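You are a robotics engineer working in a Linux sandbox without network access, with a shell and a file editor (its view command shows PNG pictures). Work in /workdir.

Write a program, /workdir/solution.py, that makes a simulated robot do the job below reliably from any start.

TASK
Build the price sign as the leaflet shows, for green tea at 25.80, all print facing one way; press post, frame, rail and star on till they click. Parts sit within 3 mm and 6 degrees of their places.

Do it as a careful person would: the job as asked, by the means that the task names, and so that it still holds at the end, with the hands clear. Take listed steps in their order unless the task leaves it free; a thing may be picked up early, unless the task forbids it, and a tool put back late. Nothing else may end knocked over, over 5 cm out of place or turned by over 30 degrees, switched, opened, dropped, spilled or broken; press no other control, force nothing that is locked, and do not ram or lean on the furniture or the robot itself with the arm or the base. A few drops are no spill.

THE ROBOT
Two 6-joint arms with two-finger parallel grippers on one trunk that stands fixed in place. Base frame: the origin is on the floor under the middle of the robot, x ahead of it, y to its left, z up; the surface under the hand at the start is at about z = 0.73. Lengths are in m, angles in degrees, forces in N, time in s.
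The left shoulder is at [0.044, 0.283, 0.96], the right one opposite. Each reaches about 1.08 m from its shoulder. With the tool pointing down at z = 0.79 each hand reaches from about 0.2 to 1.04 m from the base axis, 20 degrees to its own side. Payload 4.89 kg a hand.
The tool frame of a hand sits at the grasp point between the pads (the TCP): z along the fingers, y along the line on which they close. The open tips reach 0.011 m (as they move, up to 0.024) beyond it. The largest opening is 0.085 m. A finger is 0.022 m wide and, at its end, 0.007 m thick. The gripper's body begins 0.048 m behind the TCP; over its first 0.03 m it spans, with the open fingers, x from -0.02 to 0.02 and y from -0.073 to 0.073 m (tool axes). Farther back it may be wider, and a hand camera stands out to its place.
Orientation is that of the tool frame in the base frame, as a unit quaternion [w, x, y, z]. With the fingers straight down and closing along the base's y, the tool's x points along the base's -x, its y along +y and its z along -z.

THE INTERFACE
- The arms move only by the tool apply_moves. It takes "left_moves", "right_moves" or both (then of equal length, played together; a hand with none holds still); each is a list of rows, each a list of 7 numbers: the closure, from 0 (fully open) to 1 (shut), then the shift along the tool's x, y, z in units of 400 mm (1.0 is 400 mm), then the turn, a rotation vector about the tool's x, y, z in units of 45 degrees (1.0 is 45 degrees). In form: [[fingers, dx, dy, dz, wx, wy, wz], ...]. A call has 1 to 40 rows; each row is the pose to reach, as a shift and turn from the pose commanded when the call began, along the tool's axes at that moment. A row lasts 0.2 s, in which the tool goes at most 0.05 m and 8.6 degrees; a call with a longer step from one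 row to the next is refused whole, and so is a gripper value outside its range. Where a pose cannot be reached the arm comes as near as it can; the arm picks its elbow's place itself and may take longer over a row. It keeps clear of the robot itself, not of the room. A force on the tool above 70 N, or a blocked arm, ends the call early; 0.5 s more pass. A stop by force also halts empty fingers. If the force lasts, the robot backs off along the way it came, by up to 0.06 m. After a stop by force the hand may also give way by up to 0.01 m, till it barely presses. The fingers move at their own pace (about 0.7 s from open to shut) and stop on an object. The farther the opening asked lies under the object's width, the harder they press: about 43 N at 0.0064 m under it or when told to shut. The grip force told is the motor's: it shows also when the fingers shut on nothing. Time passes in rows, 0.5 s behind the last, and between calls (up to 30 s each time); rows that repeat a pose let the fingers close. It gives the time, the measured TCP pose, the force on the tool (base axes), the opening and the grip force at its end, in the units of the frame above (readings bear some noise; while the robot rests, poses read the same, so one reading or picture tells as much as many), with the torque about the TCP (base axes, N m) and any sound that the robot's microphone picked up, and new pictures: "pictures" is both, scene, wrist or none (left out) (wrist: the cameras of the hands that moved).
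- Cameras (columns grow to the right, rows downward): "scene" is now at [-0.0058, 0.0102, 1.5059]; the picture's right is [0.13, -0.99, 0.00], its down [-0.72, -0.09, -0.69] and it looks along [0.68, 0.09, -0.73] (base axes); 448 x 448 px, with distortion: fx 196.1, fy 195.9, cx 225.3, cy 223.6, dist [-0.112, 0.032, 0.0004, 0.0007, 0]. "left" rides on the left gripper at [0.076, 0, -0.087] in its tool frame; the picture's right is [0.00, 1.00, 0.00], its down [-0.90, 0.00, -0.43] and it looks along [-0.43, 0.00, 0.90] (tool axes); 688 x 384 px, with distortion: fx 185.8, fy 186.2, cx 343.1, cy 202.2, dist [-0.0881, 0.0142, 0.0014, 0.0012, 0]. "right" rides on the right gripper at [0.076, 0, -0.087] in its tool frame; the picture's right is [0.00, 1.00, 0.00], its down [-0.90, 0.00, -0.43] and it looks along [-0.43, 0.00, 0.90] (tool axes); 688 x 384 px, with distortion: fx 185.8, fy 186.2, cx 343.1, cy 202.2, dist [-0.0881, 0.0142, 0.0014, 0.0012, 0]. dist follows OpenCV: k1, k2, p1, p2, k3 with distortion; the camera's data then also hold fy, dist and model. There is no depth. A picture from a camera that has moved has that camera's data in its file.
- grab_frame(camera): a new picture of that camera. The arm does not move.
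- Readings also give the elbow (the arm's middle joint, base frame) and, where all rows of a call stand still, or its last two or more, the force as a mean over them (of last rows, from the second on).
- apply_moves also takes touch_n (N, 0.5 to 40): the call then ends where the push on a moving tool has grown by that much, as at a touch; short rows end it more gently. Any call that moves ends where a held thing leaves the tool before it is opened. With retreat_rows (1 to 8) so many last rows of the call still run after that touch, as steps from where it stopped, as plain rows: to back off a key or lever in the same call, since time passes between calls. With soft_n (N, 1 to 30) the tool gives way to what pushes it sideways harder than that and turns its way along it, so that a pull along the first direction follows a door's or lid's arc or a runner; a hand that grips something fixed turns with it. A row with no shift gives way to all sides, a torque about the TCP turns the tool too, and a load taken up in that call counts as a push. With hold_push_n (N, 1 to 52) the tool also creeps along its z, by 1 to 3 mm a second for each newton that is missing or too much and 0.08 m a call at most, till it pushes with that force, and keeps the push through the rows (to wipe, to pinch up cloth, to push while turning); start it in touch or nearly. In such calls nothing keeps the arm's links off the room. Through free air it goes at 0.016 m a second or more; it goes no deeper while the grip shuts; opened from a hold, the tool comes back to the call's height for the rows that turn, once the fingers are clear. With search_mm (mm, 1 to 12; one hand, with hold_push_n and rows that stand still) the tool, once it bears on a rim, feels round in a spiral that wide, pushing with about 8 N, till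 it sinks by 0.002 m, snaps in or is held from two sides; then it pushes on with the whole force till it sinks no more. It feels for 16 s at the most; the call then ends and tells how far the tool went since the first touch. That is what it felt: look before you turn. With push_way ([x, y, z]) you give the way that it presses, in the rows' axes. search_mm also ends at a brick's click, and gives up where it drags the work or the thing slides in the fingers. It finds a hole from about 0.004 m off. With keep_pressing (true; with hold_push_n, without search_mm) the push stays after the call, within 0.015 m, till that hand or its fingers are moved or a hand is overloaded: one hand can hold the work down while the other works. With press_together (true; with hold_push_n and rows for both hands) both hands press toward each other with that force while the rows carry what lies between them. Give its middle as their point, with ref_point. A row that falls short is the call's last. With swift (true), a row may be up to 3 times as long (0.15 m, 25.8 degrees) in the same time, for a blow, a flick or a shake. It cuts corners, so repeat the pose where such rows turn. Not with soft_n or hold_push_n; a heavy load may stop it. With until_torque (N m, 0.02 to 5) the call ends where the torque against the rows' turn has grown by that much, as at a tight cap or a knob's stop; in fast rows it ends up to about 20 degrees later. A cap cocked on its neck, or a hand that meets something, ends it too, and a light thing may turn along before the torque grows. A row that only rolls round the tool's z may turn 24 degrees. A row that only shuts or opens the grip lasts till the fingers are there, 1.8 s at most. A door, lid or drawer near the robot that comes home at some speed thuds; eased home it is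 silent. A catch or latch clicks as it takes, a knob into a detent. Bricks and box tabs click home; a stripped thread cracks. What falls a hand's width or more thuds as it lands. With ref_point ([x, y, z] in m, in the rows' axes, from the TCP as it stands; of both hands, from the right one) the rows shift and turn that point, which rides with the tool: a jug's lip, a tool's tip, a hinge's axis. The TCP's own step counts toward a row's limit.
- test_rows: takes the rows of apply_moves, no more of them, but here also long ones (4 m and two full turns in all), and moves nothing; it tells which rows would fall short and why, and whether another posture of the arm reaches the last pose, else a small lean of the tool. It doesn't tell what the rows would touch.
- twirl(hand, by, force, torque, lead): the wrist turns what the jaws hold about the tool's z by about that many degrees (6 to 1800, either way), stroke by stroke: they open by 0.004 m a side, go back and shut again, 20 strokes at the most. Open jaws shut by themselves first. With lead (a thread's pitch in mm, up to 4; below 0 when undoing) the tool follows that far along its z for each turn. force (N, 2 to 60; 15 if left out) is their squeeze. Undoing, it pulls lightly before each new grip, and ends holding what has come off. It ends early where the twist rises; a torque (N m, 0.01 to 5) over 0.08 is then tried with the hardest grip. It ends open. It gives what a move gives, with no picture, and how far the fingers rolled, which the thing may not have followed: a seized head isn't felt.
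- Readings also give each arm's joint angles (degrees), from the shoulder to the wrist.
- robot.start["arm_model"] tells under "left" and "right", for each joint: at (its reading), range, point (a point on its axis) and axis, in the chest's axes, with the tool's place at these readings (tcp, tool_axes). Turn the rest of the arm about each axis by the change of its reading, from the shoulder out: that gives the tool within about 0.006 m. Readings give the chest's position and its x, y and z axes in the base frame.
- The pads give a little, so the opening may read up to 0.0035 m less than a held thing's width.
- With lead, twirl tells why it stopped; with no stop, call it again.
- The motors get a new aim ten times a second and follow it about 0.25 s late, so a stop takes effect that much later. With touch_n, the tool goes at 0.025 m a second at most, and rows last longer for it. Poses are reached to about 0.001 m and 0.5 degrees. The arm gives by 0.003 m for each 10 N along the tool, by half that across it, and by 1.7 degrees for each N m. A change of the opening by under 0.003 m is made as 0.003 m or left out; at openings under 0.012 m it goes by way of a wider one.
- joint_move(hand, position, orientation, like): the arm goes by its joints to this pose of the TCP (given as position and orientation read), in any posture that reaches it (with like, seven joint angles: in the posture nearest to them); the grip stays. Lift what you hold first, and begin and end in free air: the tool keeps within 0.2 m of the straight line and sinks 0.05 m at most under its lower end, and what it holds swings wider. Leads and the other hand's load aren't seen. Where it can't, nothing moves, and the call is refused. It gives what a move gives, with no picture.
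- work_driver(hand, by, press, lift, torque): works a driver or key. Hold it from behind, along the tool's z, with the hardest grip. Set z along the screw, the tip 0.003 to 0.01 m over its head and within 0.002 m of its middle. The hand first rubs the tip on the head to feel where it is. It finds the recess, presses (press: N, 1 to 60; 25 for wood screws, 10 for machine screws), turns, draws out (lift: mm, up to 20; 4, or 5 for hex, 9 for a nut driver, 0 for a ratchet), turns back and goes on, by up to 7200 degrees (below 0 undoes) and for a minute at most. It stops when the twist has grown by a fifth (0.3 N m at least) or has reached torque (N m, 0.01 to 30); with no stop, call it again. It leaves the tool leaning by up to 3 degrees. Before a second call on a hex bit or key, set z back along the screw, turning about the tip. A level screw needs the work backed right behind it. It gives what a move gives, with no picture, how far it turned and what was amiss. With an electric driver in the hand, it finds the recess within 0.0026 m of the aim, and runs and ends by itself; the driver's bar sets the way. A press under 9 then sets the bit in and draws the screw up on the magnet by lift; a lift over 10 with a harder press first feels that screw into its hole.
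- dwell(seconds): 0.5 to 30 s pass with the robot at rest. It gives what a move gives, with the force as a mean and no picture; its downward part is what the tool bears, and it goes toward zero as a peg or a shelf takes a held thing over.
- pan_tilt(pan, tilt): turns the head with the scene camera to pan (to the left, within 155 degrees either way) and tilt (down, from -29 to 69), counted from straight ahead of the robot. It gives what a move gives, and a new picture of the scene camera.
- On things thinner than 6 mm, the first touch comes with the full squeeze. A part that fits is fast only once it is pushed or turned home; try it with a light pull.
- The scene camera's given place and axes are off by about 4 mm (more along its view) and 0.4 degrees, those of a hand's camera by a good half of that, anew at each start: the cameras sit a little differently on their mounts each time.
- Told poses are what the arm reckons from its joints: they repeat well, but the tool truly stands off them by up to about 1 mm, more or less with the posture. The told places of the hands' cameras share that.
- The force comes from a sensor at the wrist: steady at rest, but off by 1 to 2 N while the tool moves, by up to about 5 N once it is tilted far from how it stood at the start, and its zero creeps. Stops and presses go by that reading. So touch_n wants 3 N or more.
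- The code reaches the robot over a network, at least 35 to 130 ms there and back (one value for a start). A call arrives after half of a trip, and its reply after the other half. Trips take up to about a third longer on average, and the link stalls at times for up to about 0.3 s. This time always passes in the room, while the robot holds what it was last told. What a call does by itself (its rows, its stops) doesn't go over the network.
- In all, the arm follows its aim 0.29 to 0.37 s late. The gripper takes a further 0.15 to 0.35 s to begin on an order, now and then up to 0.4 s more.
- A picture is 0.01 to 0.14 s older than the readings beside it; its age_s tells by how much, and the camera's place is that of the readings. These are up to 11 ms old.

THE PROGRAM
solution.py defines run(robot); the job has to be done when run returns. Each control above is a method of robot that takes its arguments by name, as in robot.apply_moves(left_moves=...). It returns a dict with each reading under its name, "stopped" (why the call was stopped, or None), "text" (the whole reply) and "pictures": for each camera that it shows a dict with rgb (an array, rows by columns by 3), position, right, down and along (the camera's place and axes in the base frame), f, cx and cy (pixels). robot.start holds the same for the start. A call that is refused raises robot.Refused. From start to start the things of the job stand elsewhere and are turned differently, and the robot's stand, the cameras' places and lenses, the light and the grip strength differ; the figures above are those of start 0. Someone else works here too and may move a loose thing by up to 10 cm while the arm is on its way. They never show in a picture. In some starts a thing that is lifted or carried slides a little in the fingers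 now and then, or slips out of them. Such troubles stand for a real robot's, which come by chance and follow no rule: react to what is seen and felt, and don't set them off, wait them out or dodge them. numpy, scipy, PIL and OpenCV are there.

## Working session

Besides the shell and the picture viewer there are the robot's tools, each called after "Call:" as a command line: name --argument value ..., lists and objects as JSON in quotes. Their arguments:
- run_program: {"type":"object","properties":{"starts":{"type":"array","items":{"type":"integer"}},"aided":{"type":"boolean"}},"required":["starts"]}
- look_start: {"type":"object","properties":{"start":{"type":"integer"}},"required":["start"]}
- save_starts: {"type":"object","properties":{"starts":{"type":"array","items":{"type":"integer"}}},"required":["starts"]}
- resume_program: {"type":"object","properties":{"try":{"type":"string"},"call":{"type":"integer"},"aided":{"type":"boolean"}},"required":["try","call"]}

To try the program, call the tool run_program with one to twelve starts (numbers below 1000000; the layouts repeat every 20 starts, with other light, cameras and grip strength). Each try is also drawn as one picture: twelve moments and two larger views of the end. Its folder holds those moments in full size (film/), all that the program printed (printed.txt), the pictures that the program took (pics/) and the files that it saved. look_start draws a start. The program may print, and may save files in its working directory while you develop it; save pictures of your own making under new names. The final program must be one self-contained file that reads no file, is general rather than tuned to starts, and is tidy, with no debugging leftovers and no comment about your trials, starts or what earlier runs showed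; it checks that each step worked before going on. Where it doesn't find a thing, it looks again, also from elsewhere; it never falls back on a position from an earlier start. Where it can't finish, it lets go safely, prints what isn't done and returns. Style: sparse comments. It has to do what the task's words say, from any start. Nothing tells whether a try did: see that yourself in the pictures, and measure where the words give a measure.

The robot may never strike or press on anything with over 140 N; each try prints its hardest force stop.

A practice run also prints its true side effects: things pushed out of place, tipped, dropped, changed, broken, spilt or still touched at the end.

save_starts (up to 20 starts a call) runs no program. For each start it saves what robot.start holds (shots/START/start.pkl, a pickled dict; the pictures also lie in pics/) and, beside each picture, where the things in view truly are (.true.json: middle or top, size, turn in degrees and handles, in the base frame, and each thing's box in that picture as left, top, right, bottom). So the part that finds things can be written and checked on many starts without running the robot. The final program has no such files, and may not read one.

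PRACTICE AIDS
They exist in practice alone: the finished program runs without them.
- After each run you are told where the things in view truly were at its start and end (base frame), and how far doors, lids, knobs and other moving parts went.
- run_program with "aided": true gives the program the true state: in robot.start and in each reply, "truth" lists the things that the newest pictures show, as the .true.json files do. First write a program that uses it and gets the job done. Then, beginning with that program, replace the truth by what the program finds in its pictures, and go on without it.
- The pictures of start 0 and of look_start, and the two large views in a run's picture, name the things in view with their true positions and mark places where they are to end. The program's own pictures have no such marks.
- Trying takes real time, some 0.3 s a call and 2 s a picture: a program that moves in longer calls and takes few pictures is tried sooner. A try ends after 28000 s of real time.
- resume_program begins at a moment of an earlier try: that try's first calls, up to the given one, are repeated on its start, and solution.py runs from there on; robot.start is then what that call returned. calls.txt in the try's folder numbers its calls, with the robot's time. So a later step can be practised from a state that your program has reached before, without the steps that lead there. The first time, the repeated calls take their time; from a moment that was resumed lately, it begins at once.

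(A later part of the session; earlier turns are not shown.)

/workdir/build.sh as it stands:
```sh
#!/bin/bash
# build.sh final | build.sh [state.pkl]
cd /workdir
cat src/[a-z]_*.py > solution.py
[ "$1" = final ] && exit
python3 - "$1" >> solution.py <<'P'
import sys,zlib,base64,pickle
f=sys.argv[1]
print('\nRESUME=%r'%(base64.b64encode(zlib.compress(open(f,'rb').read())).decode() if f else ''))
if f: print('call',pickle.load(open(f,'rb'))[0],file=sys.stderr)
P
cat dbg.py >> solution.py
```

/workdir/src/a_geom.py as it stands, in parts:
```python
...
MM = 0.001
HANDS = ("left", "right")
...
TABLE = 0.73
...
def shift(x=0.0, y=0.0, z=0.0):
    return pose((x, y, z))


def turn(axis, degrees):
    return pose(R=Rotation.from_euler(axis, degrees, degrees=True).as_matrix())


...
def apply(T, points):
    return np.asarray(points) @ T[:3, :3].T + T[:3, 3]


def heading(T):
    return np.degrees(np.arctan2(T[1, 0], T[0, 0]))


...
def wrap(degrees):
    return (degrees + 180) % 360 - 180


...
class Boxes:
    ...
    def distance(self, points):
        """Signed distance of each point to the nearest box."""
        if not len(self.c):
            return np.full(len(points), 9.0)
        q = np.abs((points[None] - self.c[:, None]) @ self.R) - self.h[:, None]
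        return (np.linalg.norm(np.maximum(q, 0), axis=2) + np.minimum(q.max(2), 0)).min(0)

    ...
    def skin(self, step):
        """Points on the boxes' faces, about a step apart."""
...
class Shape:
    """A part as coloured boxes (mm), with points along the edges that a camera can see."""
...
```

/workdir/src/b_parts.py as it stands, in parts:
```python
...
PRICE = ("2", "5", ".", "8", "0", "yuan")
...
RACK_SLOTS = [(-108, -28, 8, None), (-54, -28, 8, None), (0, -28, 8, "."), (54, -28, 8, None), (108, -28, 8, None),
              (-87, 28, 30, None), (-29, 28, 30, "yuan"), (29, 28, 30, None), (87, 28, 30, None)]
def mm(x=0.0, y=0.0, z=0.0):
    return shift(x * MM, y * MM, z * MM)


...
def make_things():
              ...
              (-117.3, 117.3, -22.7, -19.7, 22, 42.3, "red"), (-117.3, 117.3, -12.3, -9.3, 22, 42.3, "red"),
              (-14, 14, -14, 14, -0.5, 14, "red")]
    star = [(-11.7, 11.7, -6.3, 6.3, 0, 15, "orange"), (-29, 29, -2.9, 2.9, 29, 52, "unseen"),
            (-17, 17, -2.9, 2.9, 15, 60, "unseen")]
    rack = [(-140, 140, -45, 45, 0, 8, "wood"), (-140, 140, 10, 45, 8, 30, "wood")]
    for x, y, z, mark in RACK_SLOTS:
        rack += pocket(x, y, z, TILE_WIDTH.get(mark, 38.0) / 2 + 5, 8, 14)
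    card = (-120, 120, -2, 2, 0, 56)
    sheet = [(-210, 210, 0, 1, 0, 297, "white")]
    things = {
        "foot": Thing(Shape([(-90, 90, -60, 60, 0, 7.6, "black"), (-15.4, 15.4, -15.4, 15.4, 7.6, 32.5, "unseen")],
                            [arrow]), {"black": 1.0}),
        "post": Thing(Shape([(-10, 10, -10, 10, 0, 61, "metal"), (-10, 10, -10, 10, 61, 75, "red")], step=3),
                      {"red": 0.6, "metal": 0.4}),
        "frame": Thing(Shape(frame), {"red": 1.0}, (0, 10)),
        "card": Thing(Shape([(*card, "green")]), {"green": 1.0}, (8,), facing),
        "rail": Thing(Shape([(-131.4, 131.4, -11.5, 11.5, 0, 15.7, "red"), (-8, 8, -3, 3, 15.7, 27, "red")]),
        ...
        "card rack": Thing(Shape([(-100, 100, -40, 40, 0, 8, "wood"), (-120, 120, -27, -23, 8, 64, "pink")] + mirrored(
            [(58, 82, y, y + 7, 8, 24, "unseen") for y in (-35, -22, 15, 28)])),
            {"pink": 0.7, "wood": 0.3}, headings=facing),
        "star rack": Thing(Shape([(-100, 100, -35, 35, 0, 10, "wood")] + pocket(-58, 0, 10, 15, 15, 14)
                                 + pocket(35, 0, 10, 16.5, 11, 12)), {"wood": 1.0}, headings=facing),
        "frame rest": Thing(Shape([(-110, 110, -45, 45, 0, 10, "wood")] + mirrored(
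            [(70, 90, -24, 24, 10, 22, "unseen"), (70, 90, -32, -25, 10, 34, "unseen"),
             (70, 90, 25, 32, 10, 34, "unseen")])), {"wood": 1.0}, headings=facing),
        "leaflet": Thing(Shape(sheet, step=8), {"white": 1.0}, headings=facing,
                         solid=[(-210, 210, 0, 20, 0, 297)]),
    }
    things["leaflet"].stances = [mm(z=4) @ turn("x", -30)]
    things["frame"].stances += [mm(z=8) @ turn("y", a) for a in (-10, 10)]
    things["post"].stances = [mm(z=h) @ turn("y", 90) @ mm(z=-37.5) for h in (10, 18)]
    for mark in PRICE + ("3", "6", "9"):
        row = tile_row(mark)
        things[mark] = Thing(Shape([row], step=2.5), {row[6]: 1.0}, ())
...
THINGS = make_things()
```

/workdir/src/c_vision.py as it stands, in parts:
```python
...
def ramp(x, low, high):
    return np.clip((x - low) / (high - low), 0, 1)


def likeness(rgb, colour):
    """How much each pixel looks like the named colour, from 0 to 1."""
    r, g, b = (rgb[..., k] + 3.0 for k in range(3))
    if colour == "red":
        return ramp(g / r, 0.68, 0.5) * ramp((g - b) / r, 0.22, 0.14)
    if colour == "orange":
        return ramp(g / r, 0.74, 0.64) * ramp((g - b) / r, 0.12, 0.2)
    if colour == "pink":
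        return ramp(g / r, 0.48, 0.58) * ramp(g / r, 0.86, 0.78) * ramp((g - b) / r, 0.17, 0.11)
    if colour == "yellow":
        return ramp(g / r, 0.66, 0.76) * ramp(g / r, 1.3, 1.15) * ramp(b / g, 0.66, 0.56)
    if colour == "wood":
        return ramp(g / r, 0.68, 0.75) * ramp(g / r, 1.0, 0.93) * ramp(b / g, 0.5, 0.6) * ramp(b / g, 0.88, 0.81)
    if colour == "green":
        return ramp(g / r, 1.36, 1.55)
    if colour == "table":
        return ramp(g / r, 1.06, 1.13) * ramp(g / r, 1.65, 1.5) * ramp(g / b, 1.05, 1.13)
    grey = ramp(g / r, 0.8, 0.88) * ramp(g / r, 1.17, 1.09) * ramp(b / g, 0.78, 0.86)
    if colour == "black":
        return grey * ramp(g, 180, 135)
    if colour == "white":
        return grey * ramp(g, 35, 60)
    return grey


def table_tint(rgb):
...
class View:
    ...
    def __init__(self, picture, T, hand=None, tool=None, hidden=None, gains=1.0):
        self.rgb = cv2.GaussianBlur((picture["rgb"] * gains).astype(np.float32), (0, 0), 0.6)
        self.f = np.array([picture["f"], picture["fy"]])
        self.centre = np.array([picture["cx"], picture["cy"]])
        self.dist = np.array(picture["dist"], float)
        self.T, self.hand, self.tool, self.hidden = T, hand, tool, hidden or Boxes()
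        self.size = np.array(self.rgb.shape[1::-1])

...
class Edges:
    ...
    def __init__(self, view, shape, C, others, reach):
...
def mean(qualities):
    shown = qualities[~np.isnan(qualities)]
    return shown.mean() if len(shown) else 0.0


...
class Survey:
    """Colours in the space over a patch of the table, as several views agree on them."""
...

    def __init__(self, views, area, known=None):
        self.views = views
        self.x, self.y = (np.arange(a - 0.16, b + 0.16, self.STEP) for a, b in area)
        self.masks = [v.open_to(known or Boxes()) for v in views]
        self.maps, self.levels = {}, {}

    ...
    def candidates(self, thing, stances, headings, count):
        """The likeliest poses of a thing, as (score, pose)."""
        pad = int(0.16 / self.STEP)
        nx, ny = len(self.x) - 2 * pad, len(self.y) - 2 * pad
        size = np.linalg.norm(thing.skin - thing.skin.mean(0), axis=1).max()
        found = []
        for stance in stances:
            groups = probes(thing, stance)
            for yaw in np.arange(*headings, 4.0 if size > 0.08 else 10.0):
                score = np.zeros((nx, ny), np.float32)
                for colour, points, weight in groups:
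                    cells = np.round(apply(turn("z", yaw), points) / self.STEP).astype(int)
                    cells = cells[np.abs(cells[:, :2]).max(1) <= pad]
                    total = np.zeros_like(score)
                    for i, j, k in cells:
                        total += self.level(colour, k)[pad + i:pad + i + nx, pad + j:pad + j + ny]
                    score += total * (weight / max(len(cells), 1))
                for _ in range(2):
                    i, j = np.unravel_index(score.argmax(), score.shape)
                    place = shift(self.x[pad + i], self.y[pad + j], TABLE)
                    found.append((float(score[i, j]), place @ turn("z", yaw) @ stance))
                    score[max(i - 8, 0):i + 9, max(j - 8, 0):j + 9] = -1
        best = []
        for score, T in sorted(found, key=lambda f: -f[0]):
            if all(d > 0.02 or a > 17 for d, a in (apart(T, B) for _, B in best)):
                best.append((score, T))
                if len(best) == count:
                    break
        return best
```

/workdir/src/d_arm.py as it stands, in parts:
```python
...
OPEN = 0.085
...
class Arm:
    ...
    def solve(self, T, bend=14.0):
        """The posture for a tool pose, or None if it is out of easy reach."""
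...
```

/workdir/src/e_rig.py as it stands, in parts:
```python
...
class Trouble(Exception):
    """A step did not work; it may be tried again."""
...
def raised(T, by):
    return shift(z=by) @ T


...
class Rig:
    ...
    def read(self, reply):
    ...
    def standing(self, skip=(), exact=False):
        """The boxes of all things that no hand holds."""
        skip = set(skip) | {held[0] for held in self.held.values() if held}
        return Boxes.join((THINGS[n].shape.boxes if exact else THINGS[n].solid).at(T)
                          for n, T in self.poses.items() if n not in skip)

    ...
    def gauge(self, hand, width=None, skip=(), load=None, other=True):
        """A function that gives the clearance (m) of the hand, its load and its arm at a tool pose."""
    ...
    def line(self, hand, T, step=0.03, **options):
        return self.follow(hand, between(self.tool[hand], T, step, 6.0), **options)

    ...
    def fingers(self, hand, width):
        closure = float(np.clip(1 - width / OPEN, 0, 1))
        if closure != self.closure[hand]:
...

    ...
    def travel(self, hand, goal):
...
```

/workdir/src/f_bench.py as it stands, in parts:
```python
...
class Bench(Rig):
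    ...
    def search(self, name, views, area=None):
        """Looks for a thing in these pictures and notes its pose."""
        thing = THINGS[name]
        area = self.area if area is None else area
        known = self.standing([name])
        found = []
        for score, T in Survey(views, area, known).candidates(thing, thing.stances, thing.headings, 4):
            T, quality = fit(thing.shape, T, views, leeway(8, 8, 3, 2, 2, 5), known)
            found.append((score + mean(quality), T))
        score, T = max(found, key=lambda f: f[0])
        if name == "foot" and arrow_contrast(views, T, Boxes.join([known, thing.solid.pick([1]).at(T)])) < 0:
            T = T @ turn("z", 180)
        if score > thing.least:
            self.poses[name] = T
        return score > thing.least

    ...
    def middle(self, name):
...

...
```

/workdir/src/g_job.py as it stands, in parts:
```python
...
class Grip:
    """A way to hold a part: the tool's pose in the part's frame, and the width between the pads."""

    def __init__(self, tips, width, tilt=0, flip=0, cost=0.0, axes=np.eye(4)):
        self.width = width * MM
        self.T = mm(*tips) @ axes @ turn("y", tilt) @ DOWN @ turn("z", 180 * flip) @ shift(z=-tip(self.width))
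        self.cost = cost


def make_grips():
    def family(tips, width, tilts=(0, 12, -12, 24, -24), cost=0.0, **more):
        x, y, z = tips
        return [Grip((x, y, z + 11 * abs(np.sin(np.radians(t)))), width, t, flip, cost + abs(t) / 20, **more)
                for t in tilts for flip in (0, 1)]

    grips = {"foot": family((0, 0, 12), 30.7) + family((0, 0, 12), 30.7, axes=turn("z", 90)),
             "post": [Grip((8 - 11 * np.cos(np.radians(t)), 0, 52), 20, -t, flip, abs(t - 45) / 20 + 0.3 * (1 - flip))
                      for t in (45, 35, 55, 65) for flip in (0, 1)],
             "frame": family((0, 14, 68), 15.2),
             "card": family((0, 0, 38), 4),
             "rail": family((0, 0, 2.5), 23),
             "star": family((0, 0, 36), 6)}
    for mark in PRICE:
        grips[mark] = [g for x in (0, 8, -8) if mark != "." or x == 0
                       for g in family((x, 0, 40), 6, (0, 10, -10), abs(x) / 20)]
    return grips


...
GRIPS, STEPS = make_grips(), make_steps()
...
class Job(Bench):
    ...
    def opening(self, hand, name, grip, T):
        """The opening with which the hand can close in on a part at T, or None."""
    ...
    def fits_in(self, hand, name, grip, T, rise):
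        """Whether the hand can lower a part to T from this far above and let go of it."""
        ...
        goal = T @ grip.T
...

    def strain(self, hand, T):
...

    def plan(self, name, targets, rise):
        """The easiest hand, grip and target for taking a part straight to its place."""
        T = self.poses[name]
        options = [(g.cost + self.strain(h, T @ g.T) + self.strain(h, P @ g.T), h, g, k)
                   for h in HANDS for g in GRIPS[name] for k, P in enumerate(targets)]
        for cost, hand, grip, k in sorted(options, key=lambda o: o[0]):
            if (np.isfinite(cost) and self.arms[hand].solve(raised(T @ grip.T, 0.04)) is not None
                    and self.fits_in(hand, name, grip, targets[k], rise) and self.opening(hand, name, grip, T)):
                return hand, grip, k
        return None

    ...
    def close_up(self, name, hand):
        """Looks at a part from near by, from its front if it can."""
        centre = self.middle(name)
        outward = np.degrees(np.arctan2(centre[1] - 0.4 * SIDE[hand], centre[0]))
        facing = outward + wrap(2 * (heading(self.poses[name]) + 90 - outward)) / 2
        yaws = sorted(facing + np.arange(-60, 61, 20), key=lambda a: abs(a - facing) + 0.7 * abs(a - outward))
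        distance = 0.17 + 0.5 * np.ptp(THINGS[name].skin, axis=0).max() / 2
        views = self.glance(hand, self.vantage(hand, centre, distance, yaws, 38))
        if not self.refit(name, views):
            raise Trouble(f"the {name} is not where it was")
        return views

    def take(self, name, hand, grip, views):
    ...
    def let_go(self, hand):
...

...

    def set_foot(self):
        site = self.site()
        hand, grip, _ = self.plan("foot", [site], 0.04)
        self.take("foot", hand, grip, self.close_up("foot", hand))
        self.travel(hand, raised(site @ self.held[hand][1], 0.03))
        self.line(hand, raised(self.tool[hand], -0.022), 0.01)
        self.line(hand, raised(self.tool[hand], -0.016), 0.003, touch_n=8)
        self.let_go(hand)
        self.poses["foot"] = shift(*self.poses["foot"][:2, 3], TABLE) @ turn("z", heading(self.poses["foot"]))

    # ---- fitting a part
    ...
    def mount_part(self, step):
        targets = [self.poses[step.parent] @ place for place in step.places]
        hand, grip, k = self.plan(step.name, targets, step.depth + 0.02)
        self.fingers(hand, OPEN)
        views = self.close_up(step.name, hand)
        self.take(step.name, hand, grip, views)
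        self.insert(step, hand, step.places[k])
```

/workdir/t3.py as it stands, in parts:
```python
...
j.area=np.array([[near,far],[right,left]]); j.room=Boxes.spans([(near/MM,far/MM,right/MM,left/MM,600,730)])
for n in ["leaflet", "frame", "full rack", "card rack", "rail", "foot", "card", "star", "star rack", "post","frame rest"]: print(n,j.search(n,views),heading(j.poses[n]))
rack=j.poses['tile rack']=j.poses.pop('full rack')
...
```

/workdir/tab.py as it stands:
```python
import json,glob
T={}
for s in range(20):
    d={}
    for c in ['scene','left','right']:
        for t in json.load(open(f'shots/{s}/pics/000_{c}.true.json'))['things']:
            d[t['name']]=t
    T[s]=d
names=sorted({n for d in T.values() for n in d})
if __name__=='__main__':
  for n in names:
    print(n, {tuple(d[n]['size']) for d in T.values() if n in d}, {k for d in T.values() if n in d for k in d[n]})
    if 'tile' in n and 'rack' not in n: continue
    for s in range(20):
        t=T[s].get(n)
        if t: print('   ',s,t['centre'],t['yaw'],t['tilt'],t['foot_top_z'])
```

View /workdir/v/a.png

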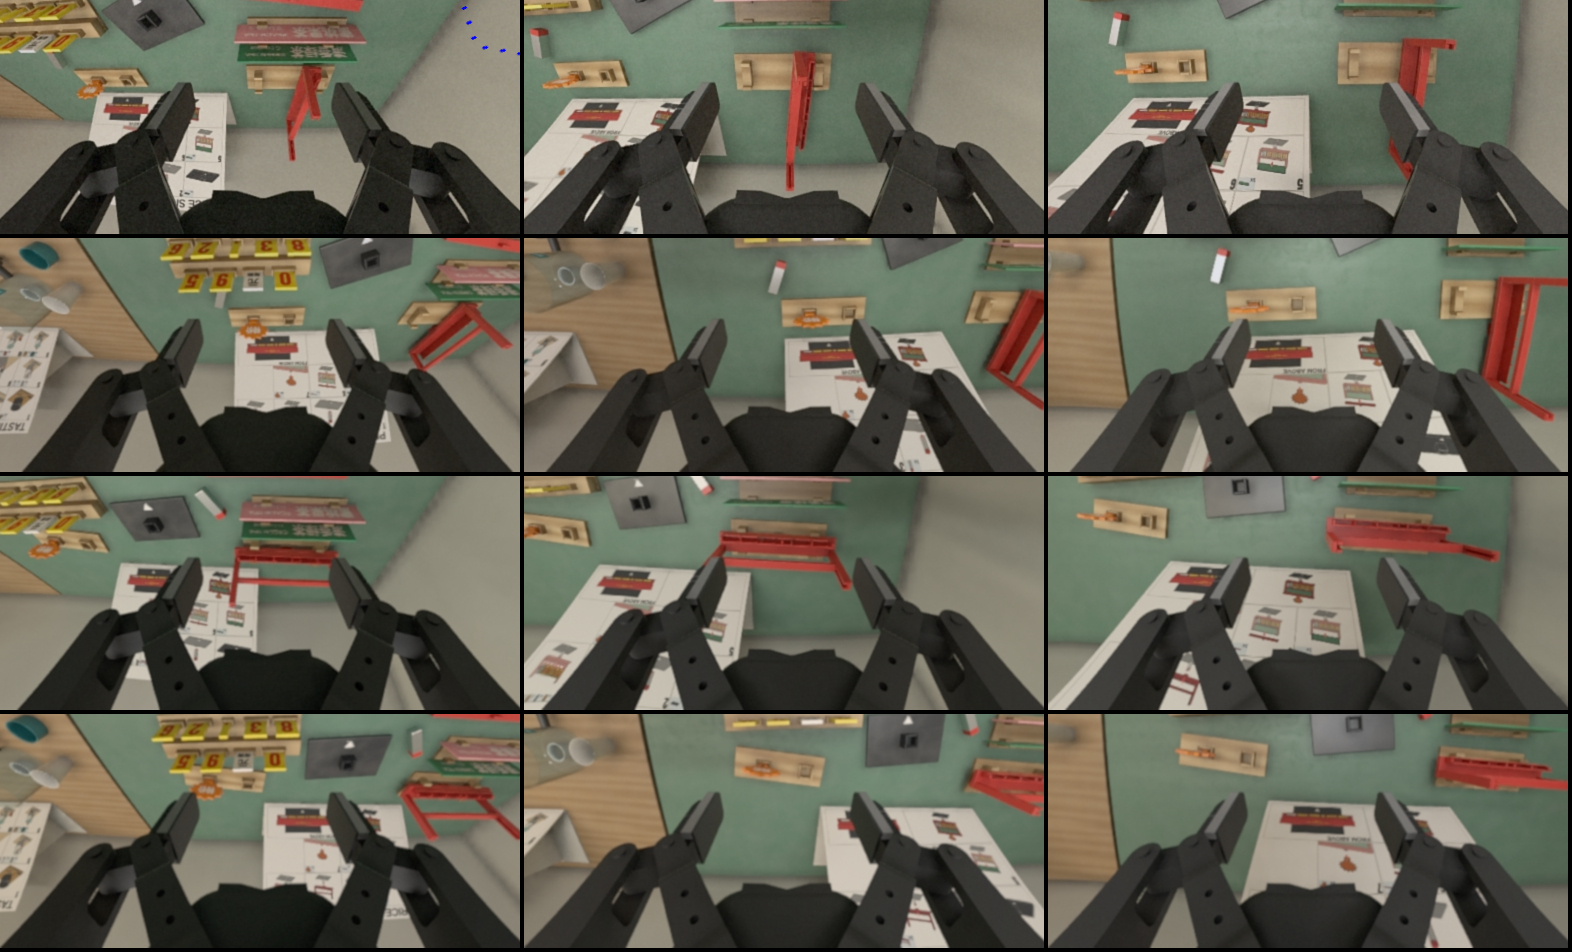

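```bash
cd /workdir && python3 - <<'E'
p='/workdir/src/c_vision.py'; s=open(p).read()
s=s.replace('''    if colour == "white":
        return grey * ramp(g, 35, 60)
''','''    if colour == "white":
        return grey * ramp(g, 35, 60)
    if colour == "paper":
        return grey * ramp(g, 70, 120)
''')
s=s.replace('''    def __init__(self, views, area, known=None):
        self.views = views
''','''    def __init__(self, views, area, table, known=None):
        self.views, self.table = views, table
''')
s=s.replace('''                for _ in range(2):
                    i, j = np.unravel''','''                extent = apply(turn("z", yaw) @ stance, thing.skin)
                on_x, on_y = ((a[pad:-pad] + e.min() > low - 0.03) & (a[pad:-pad] + e.max() < high + 0.03)
                              for a, e, (low, high) in zip((self.x, self.y), extent.T, self.table))
                score[~np.outer(on_x, on_y)] = -1
                for _ in range(2):
                    i, j = np.unravel''')
open(p,'w').write(s)
p='/workdir/src/b_parts.py'; s=open(p).read()
s=s.replace('0, 297, "white")]','0, 297, "paper")]').replace('Shape(sheet, step=8), {"white": 1.0}','Shape(sheet, step=8), {"paper": 1.0}')
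open(p,'w').write(s)
p='/workdir/src/f_bench.py'; s=open(p).read()
s=s.replace('Survey(views, area, known)','Survey(views, area, self.area, known)')
s=s.replace('''        score, T = max(found, key=lambda f: f[0])
''','''        score, T = max(found, key=lambda f: f[0])
        self.scores = np.round([f[0] for f in found], 2)
''')
open(p,'w').write(s)
E
sed -i 's/print(n,j.search(n,views),heading(j.poses\[n\]))/print(n,j.search(n,views),j.scores,j.poses[n][:3,3],heading(j.poses[n]))/' t3.py; python3 t3.py
```

```text
leaflet True [0.4  0.37 1.12 0.37] [0.7619 0.0294 0.7322] -92.34622332326225
frame True [1.49 1.14 0.73 1.34] [0.683  0.312  0.7406] -93.79997143860818
full rack True [1.26 0.57 0.56 0.41] [ 0.5165 -0.2523  0.7285] -88.48179294062645
card rack True [0.97 0.51 0.38 0.3 ] [0.5633 0.3302 0.7287] -91.67800772224594
rail True [1.56 0.88 0.72 0.51] [0.4617 0.2796 0.73  ] -91.11900084754424
foot True [1.37 1.34 0.86 1.15] [0.5865 0.0031 0.729 ] -85.43003823779806
card True [0.63 0.32 0.25 0.54] [0.5891 0.33   0.7342] -91.84578071977549
star True [1.26 1.03 0.96 0.66] [ 0.6455 -0.3164  0.7399] -97.43067685138402
star rack True [1.33 0.67 0.98 1.13] [ 0.6506 -0.2831  0.7259] -98.1881011456247
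post True [1.18 1.03 1.   0.6 ] [0.5038 0.1277 0.737 ] 95.34769355428769
frame rest True [0.77 0.44 0.32 0.4 ] [0.682  0.3119 0.7274] -93.7926476343195
8 [0.73 0.3  0.62 0.55 0.73 0.84 0.75]
3 [0.6  0.5  0.84 0.5  0.52 0.66 0.66]
. [0.13 0.15 0.13 0.11 0.21 0.07 0.02]
2 [0.52 0.77 0.65 0.39 0.44 0.56 0.6 ]
6 [0.59 0.23 0.48 0.52 0.74 0.71 0.64]
0 [0.91 0.35 0.67 0.59 0.72 0.83 0.78]
yuan [0.   0.24 0.   0.   0.   0.   0.  ]
9 [0.74 0.46 0.69 0.63 0.71 0.8  0.87]
5 [0.65 0.38 0.68 0.79 0.73 0.75 0.71]
[0.45 0.01 0.73] 1.339843511581421
('left', <__main__.Grip object at 0x7f4b777ead50>, 0) 1.4179024696350098
post None 1.2
frame ('left', 0.0, array([-0.    ,  0.014 ,  0.0923]), array([-1.,  0.,  0.]), 0) 0.0
. ('right', 0.0, array([-0.    ,  0.    ,  0.0643]), array([-1.,  0.,  0.]), 0) 0.1
2 ('right', 0.4, array([0.008 , 0.    , 0.0643]), array([-1.,  0.,  0.]), 0) 0.1
5 ('right', 0.0, array([-0.    ,  0.    ,  0.0643]), array([-1.,  0.,  0.]), 0) 0.1
8 ('right', 0.0, array([-0.    ,  0.    ,  0.0643]), array([-1.,  0.,  0.]), 0) 0.1
0 ('right', 0.0, array([-0.    ,  0.    ,  0.0643]), array([-1.,  0.,  0.]), 0) 0.1
yuan ('right', 0.4, array([-0.008 ,  0.    ,  0.0643]), array([-1.,  0.,  0.]), 0) 0.1
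card ('left', 0.0, array([-0.    ,  0.    ,  0.0623]), array([-1.,  0.,  0.]), 0) 0.0
rail ('left', 0.0, array([-0.    ,  0.    ,  0.0268]), array([-1.,  0., -0.]), 1) 0.1
star ('right', 0.0, array([-0.    ,  0.    ,  0.0603]), array([-1.,  0.,  0.]), 0) 0.1
```

```bash
cd /workdir && cat >> t3.py <<'E'
j.search('post',views)
for n in ["frame", "rail", "card", "star",'post']: j.poses.pop(n)
for (x,y,z,m),name in zip(RACK_SLOTS,['8','3','.','2','6','0','yuan','9','5']): j.poses[name]=rack@mm(x,y,z)
for n in ["frame", "rail", "card", "star",'post']: j.search(n,views)
T=j.poses['post']; st=STEPS[0]; tg=[j.poses[st.parent]@p for p in st.places]
print(T)
for h in HANDS:
  for g in GRIPS['post']:
    print(h,'%.2f'%g.cost,j.arms[h].solve(T@g.T) is not None,'%.4f'%j.gauge(h,g.width,['post'],other=False)(T@g.T),j.opening(h,'post',g,T),[j.fits_in(h,'post',g,P,0.045) for P in tg])
E
python3 t3.py | tail -20
```

```text
[[-0.0017 -0.5095  0.8605  0.5038]
 [ 0.0185  0.8603  0.5094  0.1277]
 [-0.9998  0.0168  0.0079  0.737 ]
 [ 0.      0.      0.      1.    ]]
left 0.30 True -0.0197 None [np.True_, np.True_, np.True_, np.True_]
left 0.00 True -0.0197 None [np.True_, np.True_, np.True_, np.True_]
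left 0.80 True -0.0285 None [np.True_, np.True_, np.True_, np.True_]
left 0.50 True -0.0285 None [np.True_, np.True_, np.True_, np.True_]
left 0.80 True -0.0070 None [np.True_, np.True_, np.True_, np.True_]
left 0.50 True -0.0070 None [np.True_, np.True_, np.True_, np.True_]
left 1.30 True -0.0008 None [False, np.True_, False, np.True_]
left 1.00 True -0.0031 None [np.True_, np.True_, False, np.True_]
right 0.30 False -1.0000 None [np.True_, np.True_, np.True_, np.True_]
right 0.00 False -1.0000 None [np.True_, np.True_, np.True_, np.True_]
right 0.80 False -1.0000 None [np.True_, np.True_, np.True_, np.True_]
right 0.50 False -1.0000 None [np.True_, np.True_, np.True_, np.True_]
right 0.80 True -0.0070 None [np.True_, np.True_, np.True_, np.True_]
right 0.50 False -1.0000 None [np.True_, np.True_, np.True_, np.True_]
right 1.30 True -0.0008 None [False, np.True_, False, np.True_]
right 1.00 False -1.0000 None [np.True_, np.True_, False, np.True_]
```

```bash
cd /workdir && python3 - <<'E'
p='/workdir/src/g_job.py'; s=open(p).read()
s=s.replace('''    def __init__(self, tips, width, tilt=0, flip=0, cost=0.0, axes=np.eye(4)):
        self.width = width * MM
''','''    def __init__(self, tips, width, tilt=0, flip=0, cost=0.0, axes=np.eye(4), final=True):
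        self.width, self.final = width * MM, final
''')
s=s.replace('''    for mark in PRICE:
        grips[mark]''','''    grips["post"] += [Grip((7 - 11 * abs(np.cos(np.radians(t))), 0, z), 20, -t, flip, abs(t - 90) / 20 + abs(z - 40) / 30,
                           final=False) for t in (90, 70, 110) for z in (40, 20, 60) for flip in (0, 1)]
    for mark in PRICE:
        grips[mark]''')
s=s.replace('''    def plan(self, name, targets, rise):
        """The easiest hand, grip and target for taking a part straight to its place."""
        T = self.poses[name]
        options = [(g.cost + self.strain(h, T @ g.T) + self.strain(h, P @ g.T), h, g, k)
                   for h in HANDS for g in GRIPS[name] for k, P in enumerate(targets)]
''','''    def plan(self, name, T, targets, rise, final=True):
        """The easiest hand, grip and target for taking a part from T straight to one of the targets."""
        options = [(g.cost + self.strain(h, T @ g.T) + self.strain(h, P @ g.T), h, g, k)
                   for h in HANDS for g in GRIPS[name] if g.final or not final for k, P in enumerate(targets)]
''')
s=s.replace('''        facing = outward + wrap(2 * (heading(self.poses[name]) + 90 - outward)) / 2
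''','''        back = self.poses[name][:3, 1]
        facing = outward + wrap(2 * (np.degrees(np.arctan2(back[1], back[0])) - outward)) / 2 * (abs(back[2]) < 0.7)
''')
s=s.replace('''    def set_foot(self):
        site = self.site()
        hand, grip, _ = self.plan("foot", [site], 0.04)
        self.take("foot", hand, grip, self.close_up("foot", hand))
        self.travel(hand, raised(site @ self.held[hand][1], 0.03))
        self.line(hand, raised(self.tool[hand], -0.022), 0.01)
        self.line(hand, raised(self.tool[hand], -0.016), 0.003, touch_n=8)
        self.let_go(hand)
        self.poses["foot"] = shift(*self.poses["foot"][:2, 3], TABLE) @ turn("z", heading(self.poses["foot"]))
''','''    def move_over(self, name, hand, grip, target):
        """Takes a part and sets it down elsewhere on the table."""
        self.fingers(hand, OPEN)
        self.take(name, hand, grip, self.close_up(name, hand))
        self.travel(hand, raised(target @ self.held[hand][1], 0.03))
        self.line(hand, raised(self.tool[hand], -0.022), 0.01)
        self.line(hand, raised(self.tool[hand], -0.016), 0.003, touch_n=6)
        self.let_go(hand)
        self.poses[name] = target

    def set_foot(self):
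        site = self.site()
        hand, grip, _ = self.plan("foot", self.poses["foot"], [site], 0.04)
        self.move_over("foot", hand, grip, site)

    def free_spots(self, name):
        """Poses on open parts of the table for a thing that keeps its present side up, the nearest first."""
        thing, T = THINGS[name], self.poses[name]
        stance = min(thing.stances, key=lambda S: np.linalg.norm(S[2, :3] - T[2, :3]) + S[2, 3])
        stance = shift(*-apply(stance, thing.skin.mean(0))[:2]) @ stance
        spots = np.stack(np.meshgrid(np.arange(max(self.area[0, 0] + 0.12, 0.36), 0.76, 0.02),
                                     np.arange(-0.36, 0.37, 0.02), [TABLE + 0.02]), -1).reshape(-1, 3)
        radius = np.ptp(thing.skin, axis=0).max() / 2
        room = np.minimum(self.standing([name]).distance(spots) - radius, 0.07)
        cost = np.linalg.norm(spots - self.middle(name), axis=1) * 0.1 - room
        chosen = []
        for spot in spots[np.argsort(cost)]:
            if len(chosen) < 5 and all(np.linalg.norm(spot - other) > 0.07 for other in chosen):
                chosen.append(spot)
        return [shift(x, y, TABLE) @ turn("z", yaw) @ stance for x, y, _ in chosen for yaw in (180, 90, -90, 135, -135, 0)]

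    def restage(self, name, serves):
        """Lays a part where it can be taken better."""
        for spot in self.free_spots(name):
            plan = serves(spot) and self.plan(name, self.poses[name], [spot], 0.03, final=False)
            if plan:
                return self.move_over(name, plan[0], plan[1], spot)
        raise Trouble(f"no way to take the {name}")
''')
s=s.replace('''        hand, grip, k = self.plan(step.name, targets, step.depth + 0.02)
''','''        direct = lambda T: self.plan(step.name, T, targets, step.depth + 0.02)
        if not direct(self.poses[step.name]):
            self.restage(step.name, direct)
        hand, grip, k = direct(self.poses[step.name])
''')
open(p,'w').write(s)
E
./build.sh && python3 -c "import solution"
```

```text
(no output)
```

Call:
run_program --starts '[8]' --aided true

```text
start 8: the program ran to its end; ended at 116 s after 57 calls; force stops 0; side effects: none; picture: runs/010_start8/film.png
truly, at the start (base frame, m): sign foot middle [0.576, 0.094, 0.746], turned 65.0 degrees; figure eight tile middle [0.492, -0.118, 0.768], turned -73.0 degrees; point tile middle [0.524, -0.221, 0.768], turned -73.0 degrees; figure two tile middle [0.539, -0.273, 0.768], turned -73.0 degrees; figure zero tile middle [0.551, -0.122, 0.79], turned -73.0 degrees; white currency tile middle [0.568, -0.177, 0.79], turned -73.0 degrees; figure five tile middle [0.603, -0.288, 0.79], turned -73.0 degrees; green tea card middle [0.575, 0.378, 0.766], turned -92.0 degrees; sign post middle [0.728, 0.073, 0.74], turned -162.0 degrees; sign frame middle [0.686, 0.372, 0.813], turned -102.0 degrees; top rail middle [0.466, 0.365, 0.743], turned -91.0 degrees; orange star middle [0.694, -0.253, 0.772], turned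 -90.0 degrees; peach tea card middle [0.525, 0.38, 0.766], turned -92.0 degrees; figure six tile middle [0.555, -0.324, 0.768], turned -73.0 degrees; figure nine tile middle [0.586, -0.233, 0.79], turned -73.0 degrees; card rack middle [0.55, 0.379, 0.742], turned -92.0 degrees
truly, at the end (base frame, m): sign foot middle [0.451, 0.079, 0.746], turned 180.0 degrees; figure eight tile middle [0.492, -0.118, 0.768], turned -73.0 degrees; point tile middle [0.524, -0.221, 0.768], turned -73.0 degrees; figure two tile middle [0.539, -0.273, 0.768], turned -73.0 degrees; figure zero tile middle [0.551, -0.122, 0.79], turned -73.0 degrees; white currency tile middle [0.568, -0.177, 0.79], turned -73.0 degrees; figure five tile middle [0.603, -0.288, 0.79], turned -73.0 degrees; green tea card middle [0.575, 0.378, 0.766], turned -92.0 degrees; sign post middle [0.728, 0.073, 0.74], turned -162.0 degrees; sign frame middle [0.686, 0.372, 0.813], turned -102.0 degrees; top rail middle [0.466, 0.365, 0.743], turned -91.0 degrees; orange star middle [0.694, -0.253, 0.772], turned -90.0 degrees; figure nine tile middle [0.586, -0.233, 0.79], turned -73.0 degrees; figure six tile middle [0.555, -0.324, 0.768], turned -73.0 degrees; tile rack middle [0.55, -0.213, 0.752], turned -73.0 degrees; figure three tile middle [0.508, -0.17, 0.768], turned -73.0 degrees
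[]
 self.reaches(hand, T) else []
                                ~~~~~~~~~~~~^^^^^^^^^
  File "solution.py", line 964, in reaches
    self.travel(hand, T)
    ~~~~~~~~~~~^^^^^^^^^
  File "solution.py", line 1360, in new
    try: r = old(self, *a, **k)
             ~~~^^^^^^^^^^^^^^^
  File "solution.py", line 844, in travel
    path = self.route(hand, goal)
  File "solution.py", line 838, in route
    return up * (apart(start, A)[0] > 0.002) + path + down * (apart(B, goal)[0] > 0.002)
           ~~~^~~~~~~~~~~~~~~~~~~~~~~~~~~~~~
TypeError: can't multiply sequence by non-int of type 'numpy.bool'
```

```bash
cd /workdir && sed -i 's/return up \* (apart(start, A)\[0\] > 0.002) + path + down \* (apart(B, goal)\[0\] > 0.002)/return up * int(apart(start, A)[0] > 0.002) + path + down * int(apart(B, goal)[0] > 0.002)/' src/e_rig.py && cut -c1-220 runs/010_start8/log.txt | grep -v '^ *\(File\|~\|\^\|self\|try\|path\|return\)' | head -50; ./build.sh
```

```text
[17] search leaflet True [0.47 1.07 0.45 0.46] [849.8  26.6 858.2] yaw -89.5 lean 29.8
[17] search frame True [1.5  0.93 0.69 0.79] [684.9 373.1 813.2] yaw -101.5 lean 0.2 truth [0.686, 0.372, 0.813] -102.0
[17] search full rack True [1.29 0.56 0.45 0.39] [ 550.5 -213.8  775. ] yaw -72.8 lean 0.3 truth [0.55, -0.213, 0.752] -73.0
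[17] search card rack True [0.94 0.57 0.39 0.39] [549.1 379.2 760.7] yaw -92.0 lean 0.4 truth [0.55, 0.379, 0.742] -92.0
[17] search rail True [1.5  0.88 0.75 0.52] [464.5 365.2 741.9] yaw -90.9 lean 1.6 truth [0.466, 0.365, 0.743] -91.0
[17] search foot True [1.43 1.42 1.03 0.54] [576.3  94.4 746.5] yaw 64.9 lean 0.4 truth [0.576, 0.094, 0.746] 65.0
[17] search card True [0.63 0.37 0.32 0.24] [575.  378.1 765. ] yaw -91.8 lean 0.6 truth [0.575, 0.378, 0.766] -92.0
[17] search star True [1.27 1.11 0.96 0.69] [ 694.  -254.2  775. ] yaw -89.7 lean 0.8 truth [0.694, -0.253, 0.772] -90.0
[17] search star rack True [1.36 0.77 1.03 1.09] [ 695.3 -218.8  741. ] yaw -89.8 lean 0.5 truth [0.694, -0.218, 0.742] -90.0
[17] search post True [1.07 0.83 0.9  0.61] [728.   73.7 738.7] yaw -77.7 lean 90.1 truth [0.728, 0.073, 0.74] -162.0
[17] search frame rest True [0.94 0.43 0.33 0.58] [685.4 371.9 745.1] yaw -101.6 lean 2.4 truth [0.686, 0.372, 0.747] -102.0
[17] plan foot ('left', 'cost 0.00', array([-0.  , -0.  , 36.15]), array([0., 1., 0.]), 0)
[19]   fit foot@7:0.86 [ 3.1 -0.9 -1.3  0.7  1.8 -0.1]
[19] refit foot True [579.8  93.3 745.3] yaw 64.8 lean 2.2 truth [0.576, 0.094, 0.746] 65.0
[22]   fit foot@7:0.81 foot@8:0.60 [-2.5  1.2  0.8 -0.4 -1.4  0.2]
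[22] refit foot True [577.   94.5 745.9] yaw 65.0 lean 0.8 truth [0.576, 0.094, 0.746] 65.0
[26] took foot width 30.7 [  0.2   0.  -15. ]
[29]    reply {'touch_n': 6}  {}
[41]   fit foot@9:0.49 foot@10:0.85 foot@11:0.65 foot@12:0.91 [-0.8  0.7  2.8 -0.1 -0.2 -0.5] [-0.9  1.  -2.  -0.2  0.1  0.3]
[41] calibrate left True [450.8  79.3 749. ] yaw 179.5 lean 0.2 truth [0.451, 0.079, 0.746] 180.0
[51]   fit foot@13:0.68 foot@14:0.88 foot@15:0.69 foot@16:0.93 [-0.3  0.8  2.6  0.  -0.3  0.3] [ 0.1  0.7 -5.  -0.   0.1 -0. ]
[51] calibrate right True [451.3  78.6 751.6] yaw 179.8 lean 0.4 truth [0.451, 0.079, 0.746] 180.0
[56]   fit full rack@17:0.71 full rack@18:0.73 [-2.6  0.2  3.7  0.3 -0.2  0.1]
[56] refit full rack True [ 547.9 -213.7  778.7] yaw -72.6 lean 0.2 truth [0.55, -0.213, 0.752] -73.0
[56] read True [('2', array([ 0.54, -0.27])), ('5', array([ 0.6 , -0.29])), ('.', array([ 0.52, -0.22])), ('8', array([ 0.49, -0.12])), ('0', array([ 0.55, -0.12])), ('yuan', array([ 0.57, -0.18]))]
[56] ===== post robot t 113.5 real 105
[56] plan post None
[56] plan post ('left', 'cost 0.00', array([-16.96,   0.  ,  69.18]), array([0.71, 0.  , 0.71]), 0)
[56] plan post ('left', 'cost 0.00', array([-17.3,   0. ,  40. ]), array([-0.,  0., -1.]), 0)
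[57] Traceback (most recent call last):
    job.mount_part(step)
    views = self.glance(hand, self.vantage(hand, centre, distance, yaws, 38))
TypeError: can't multiply sequence by non-int of type 'numpy.bool'

[57] ===== end robot t 115.8 real 107
```

Call:
run_program --starts '[8]' --aided true

```text
start 8: the program ran to its end; ended at 534 s after 360 calls; force stops 0; side effects: none; picture: runs/011_start8/film.png
truly, at the start (base frame, m): sign foot middle [0.576, 0.094, 0.746], turned 65.0 degrees; figure eight tile middle [0.492, -0.118, 0.768], turned -73.0 degrees; point tile middle [0.524, -0.221, 0.768], turned -73.0 degrees; figure two tile middle [0.539, -0.273, 0.768], turned -73.0 degrees; figure zero tile middle [0.551, -0.122, 0.79], turned -73.0 degrees; white currency tile middle [0.568, -0.177, 0.79], turned -73.0 degrees; figure five tile middle [0.603, -0.288, 0.79], turned -73.0 degrees; green tea card middle [0.575, 0.378, 0.766], turned -92.0 degrees; sign post middle [0.728, 0.073, 0.74], turned -162.0 degrees; sign frame middle [0.686, 0.372, 0.813], turned -102.0 degrees; top rail middle [0.466, 0.365, 0.743], turned -91.0 degrees; orange star middle [0.694, -0.253, 0.772], turned -90.0 degrees; peach tea card middle [0.525, 0.38, 0.766], turned -92.0 degrees; figure six tile middle [0.555, -0.324, 0.768], turned -73.0 degrees; figure nine tile middle [0.586, -0.233, 0.79], turned -73.0 degrees; card rack middle [0.55, 0.379, 0.742], turned -92.0 degrees
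truly, at the end (base frame, m): sign foot middle [0.452, 0.082, 0.746], turned -180.0 degrees; figure eight tile middle [0.441, 0.098, 0.856], turned -179.0 degrees; point tile middle [0.472, 0.098, 0.856], turned -179.0 degrees; figure zero tile middle [0.398, 0.097, 0.856], turned -179.0 degrees; white currency tile middle [0.357, 0.097, 0.856], turned -179.0 degrees; figure five tile middle [0.503, 0.098, 0.856], turned -179.0 degrees; green tea card middle [0.452, 0.068, 0.918], turned -179.0 degrees; sign post middle [0.452, 0.082, 0.779], turned 0.0 degrees; sign frame middle [0.452, 0.082, 0.874], turned -179.0 degrees; top rail middle [0.466, 0.365, 0.743], turned -91.0 degrees; orange star middle [0.694, -0.253, 0.772], turned -90.0 degrees; figure three tile middle [0.506, -0.17, 0.768], turned -72.0 degrees; figure nine tile middle [0.584, -0.233, 0.79], turned -73.0 degrees; tile rack middle [0.549, -0.213, 0.752], turned -72.0 degrees; peach tea card middle [0.525, 0.38, 0.766], turned -92.0 degrees; card rack middle [0.55, 0.379, 0.742], turned -92.0 degrees
[]
Traceback (most recent call last):
  File "solution.py", line 1411, in run
    try: _run(robot)
         ~~~~^^^^^^^
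  File "solution.py", line 1322, in run
    job.mount_part(step)
    ~~~~~~~~~~~~~~^^^^^^
  File "solution.py", line 1360, in new
    try: r = old(self, *a, **k)
             ~~~^^^^^^^^^^^^^^^
  File "solution.py", line 1303, in mount_part
    self.restage(step.name, direct)
    ~~~~~~~~~~~~^^^^^^^^^^^^^^^^^^^
  File "solution.py", line 1242, in restage
    raise Trouble(f"no way to take the {name}")
<run_path>.Trouble: no way to take the rail
```

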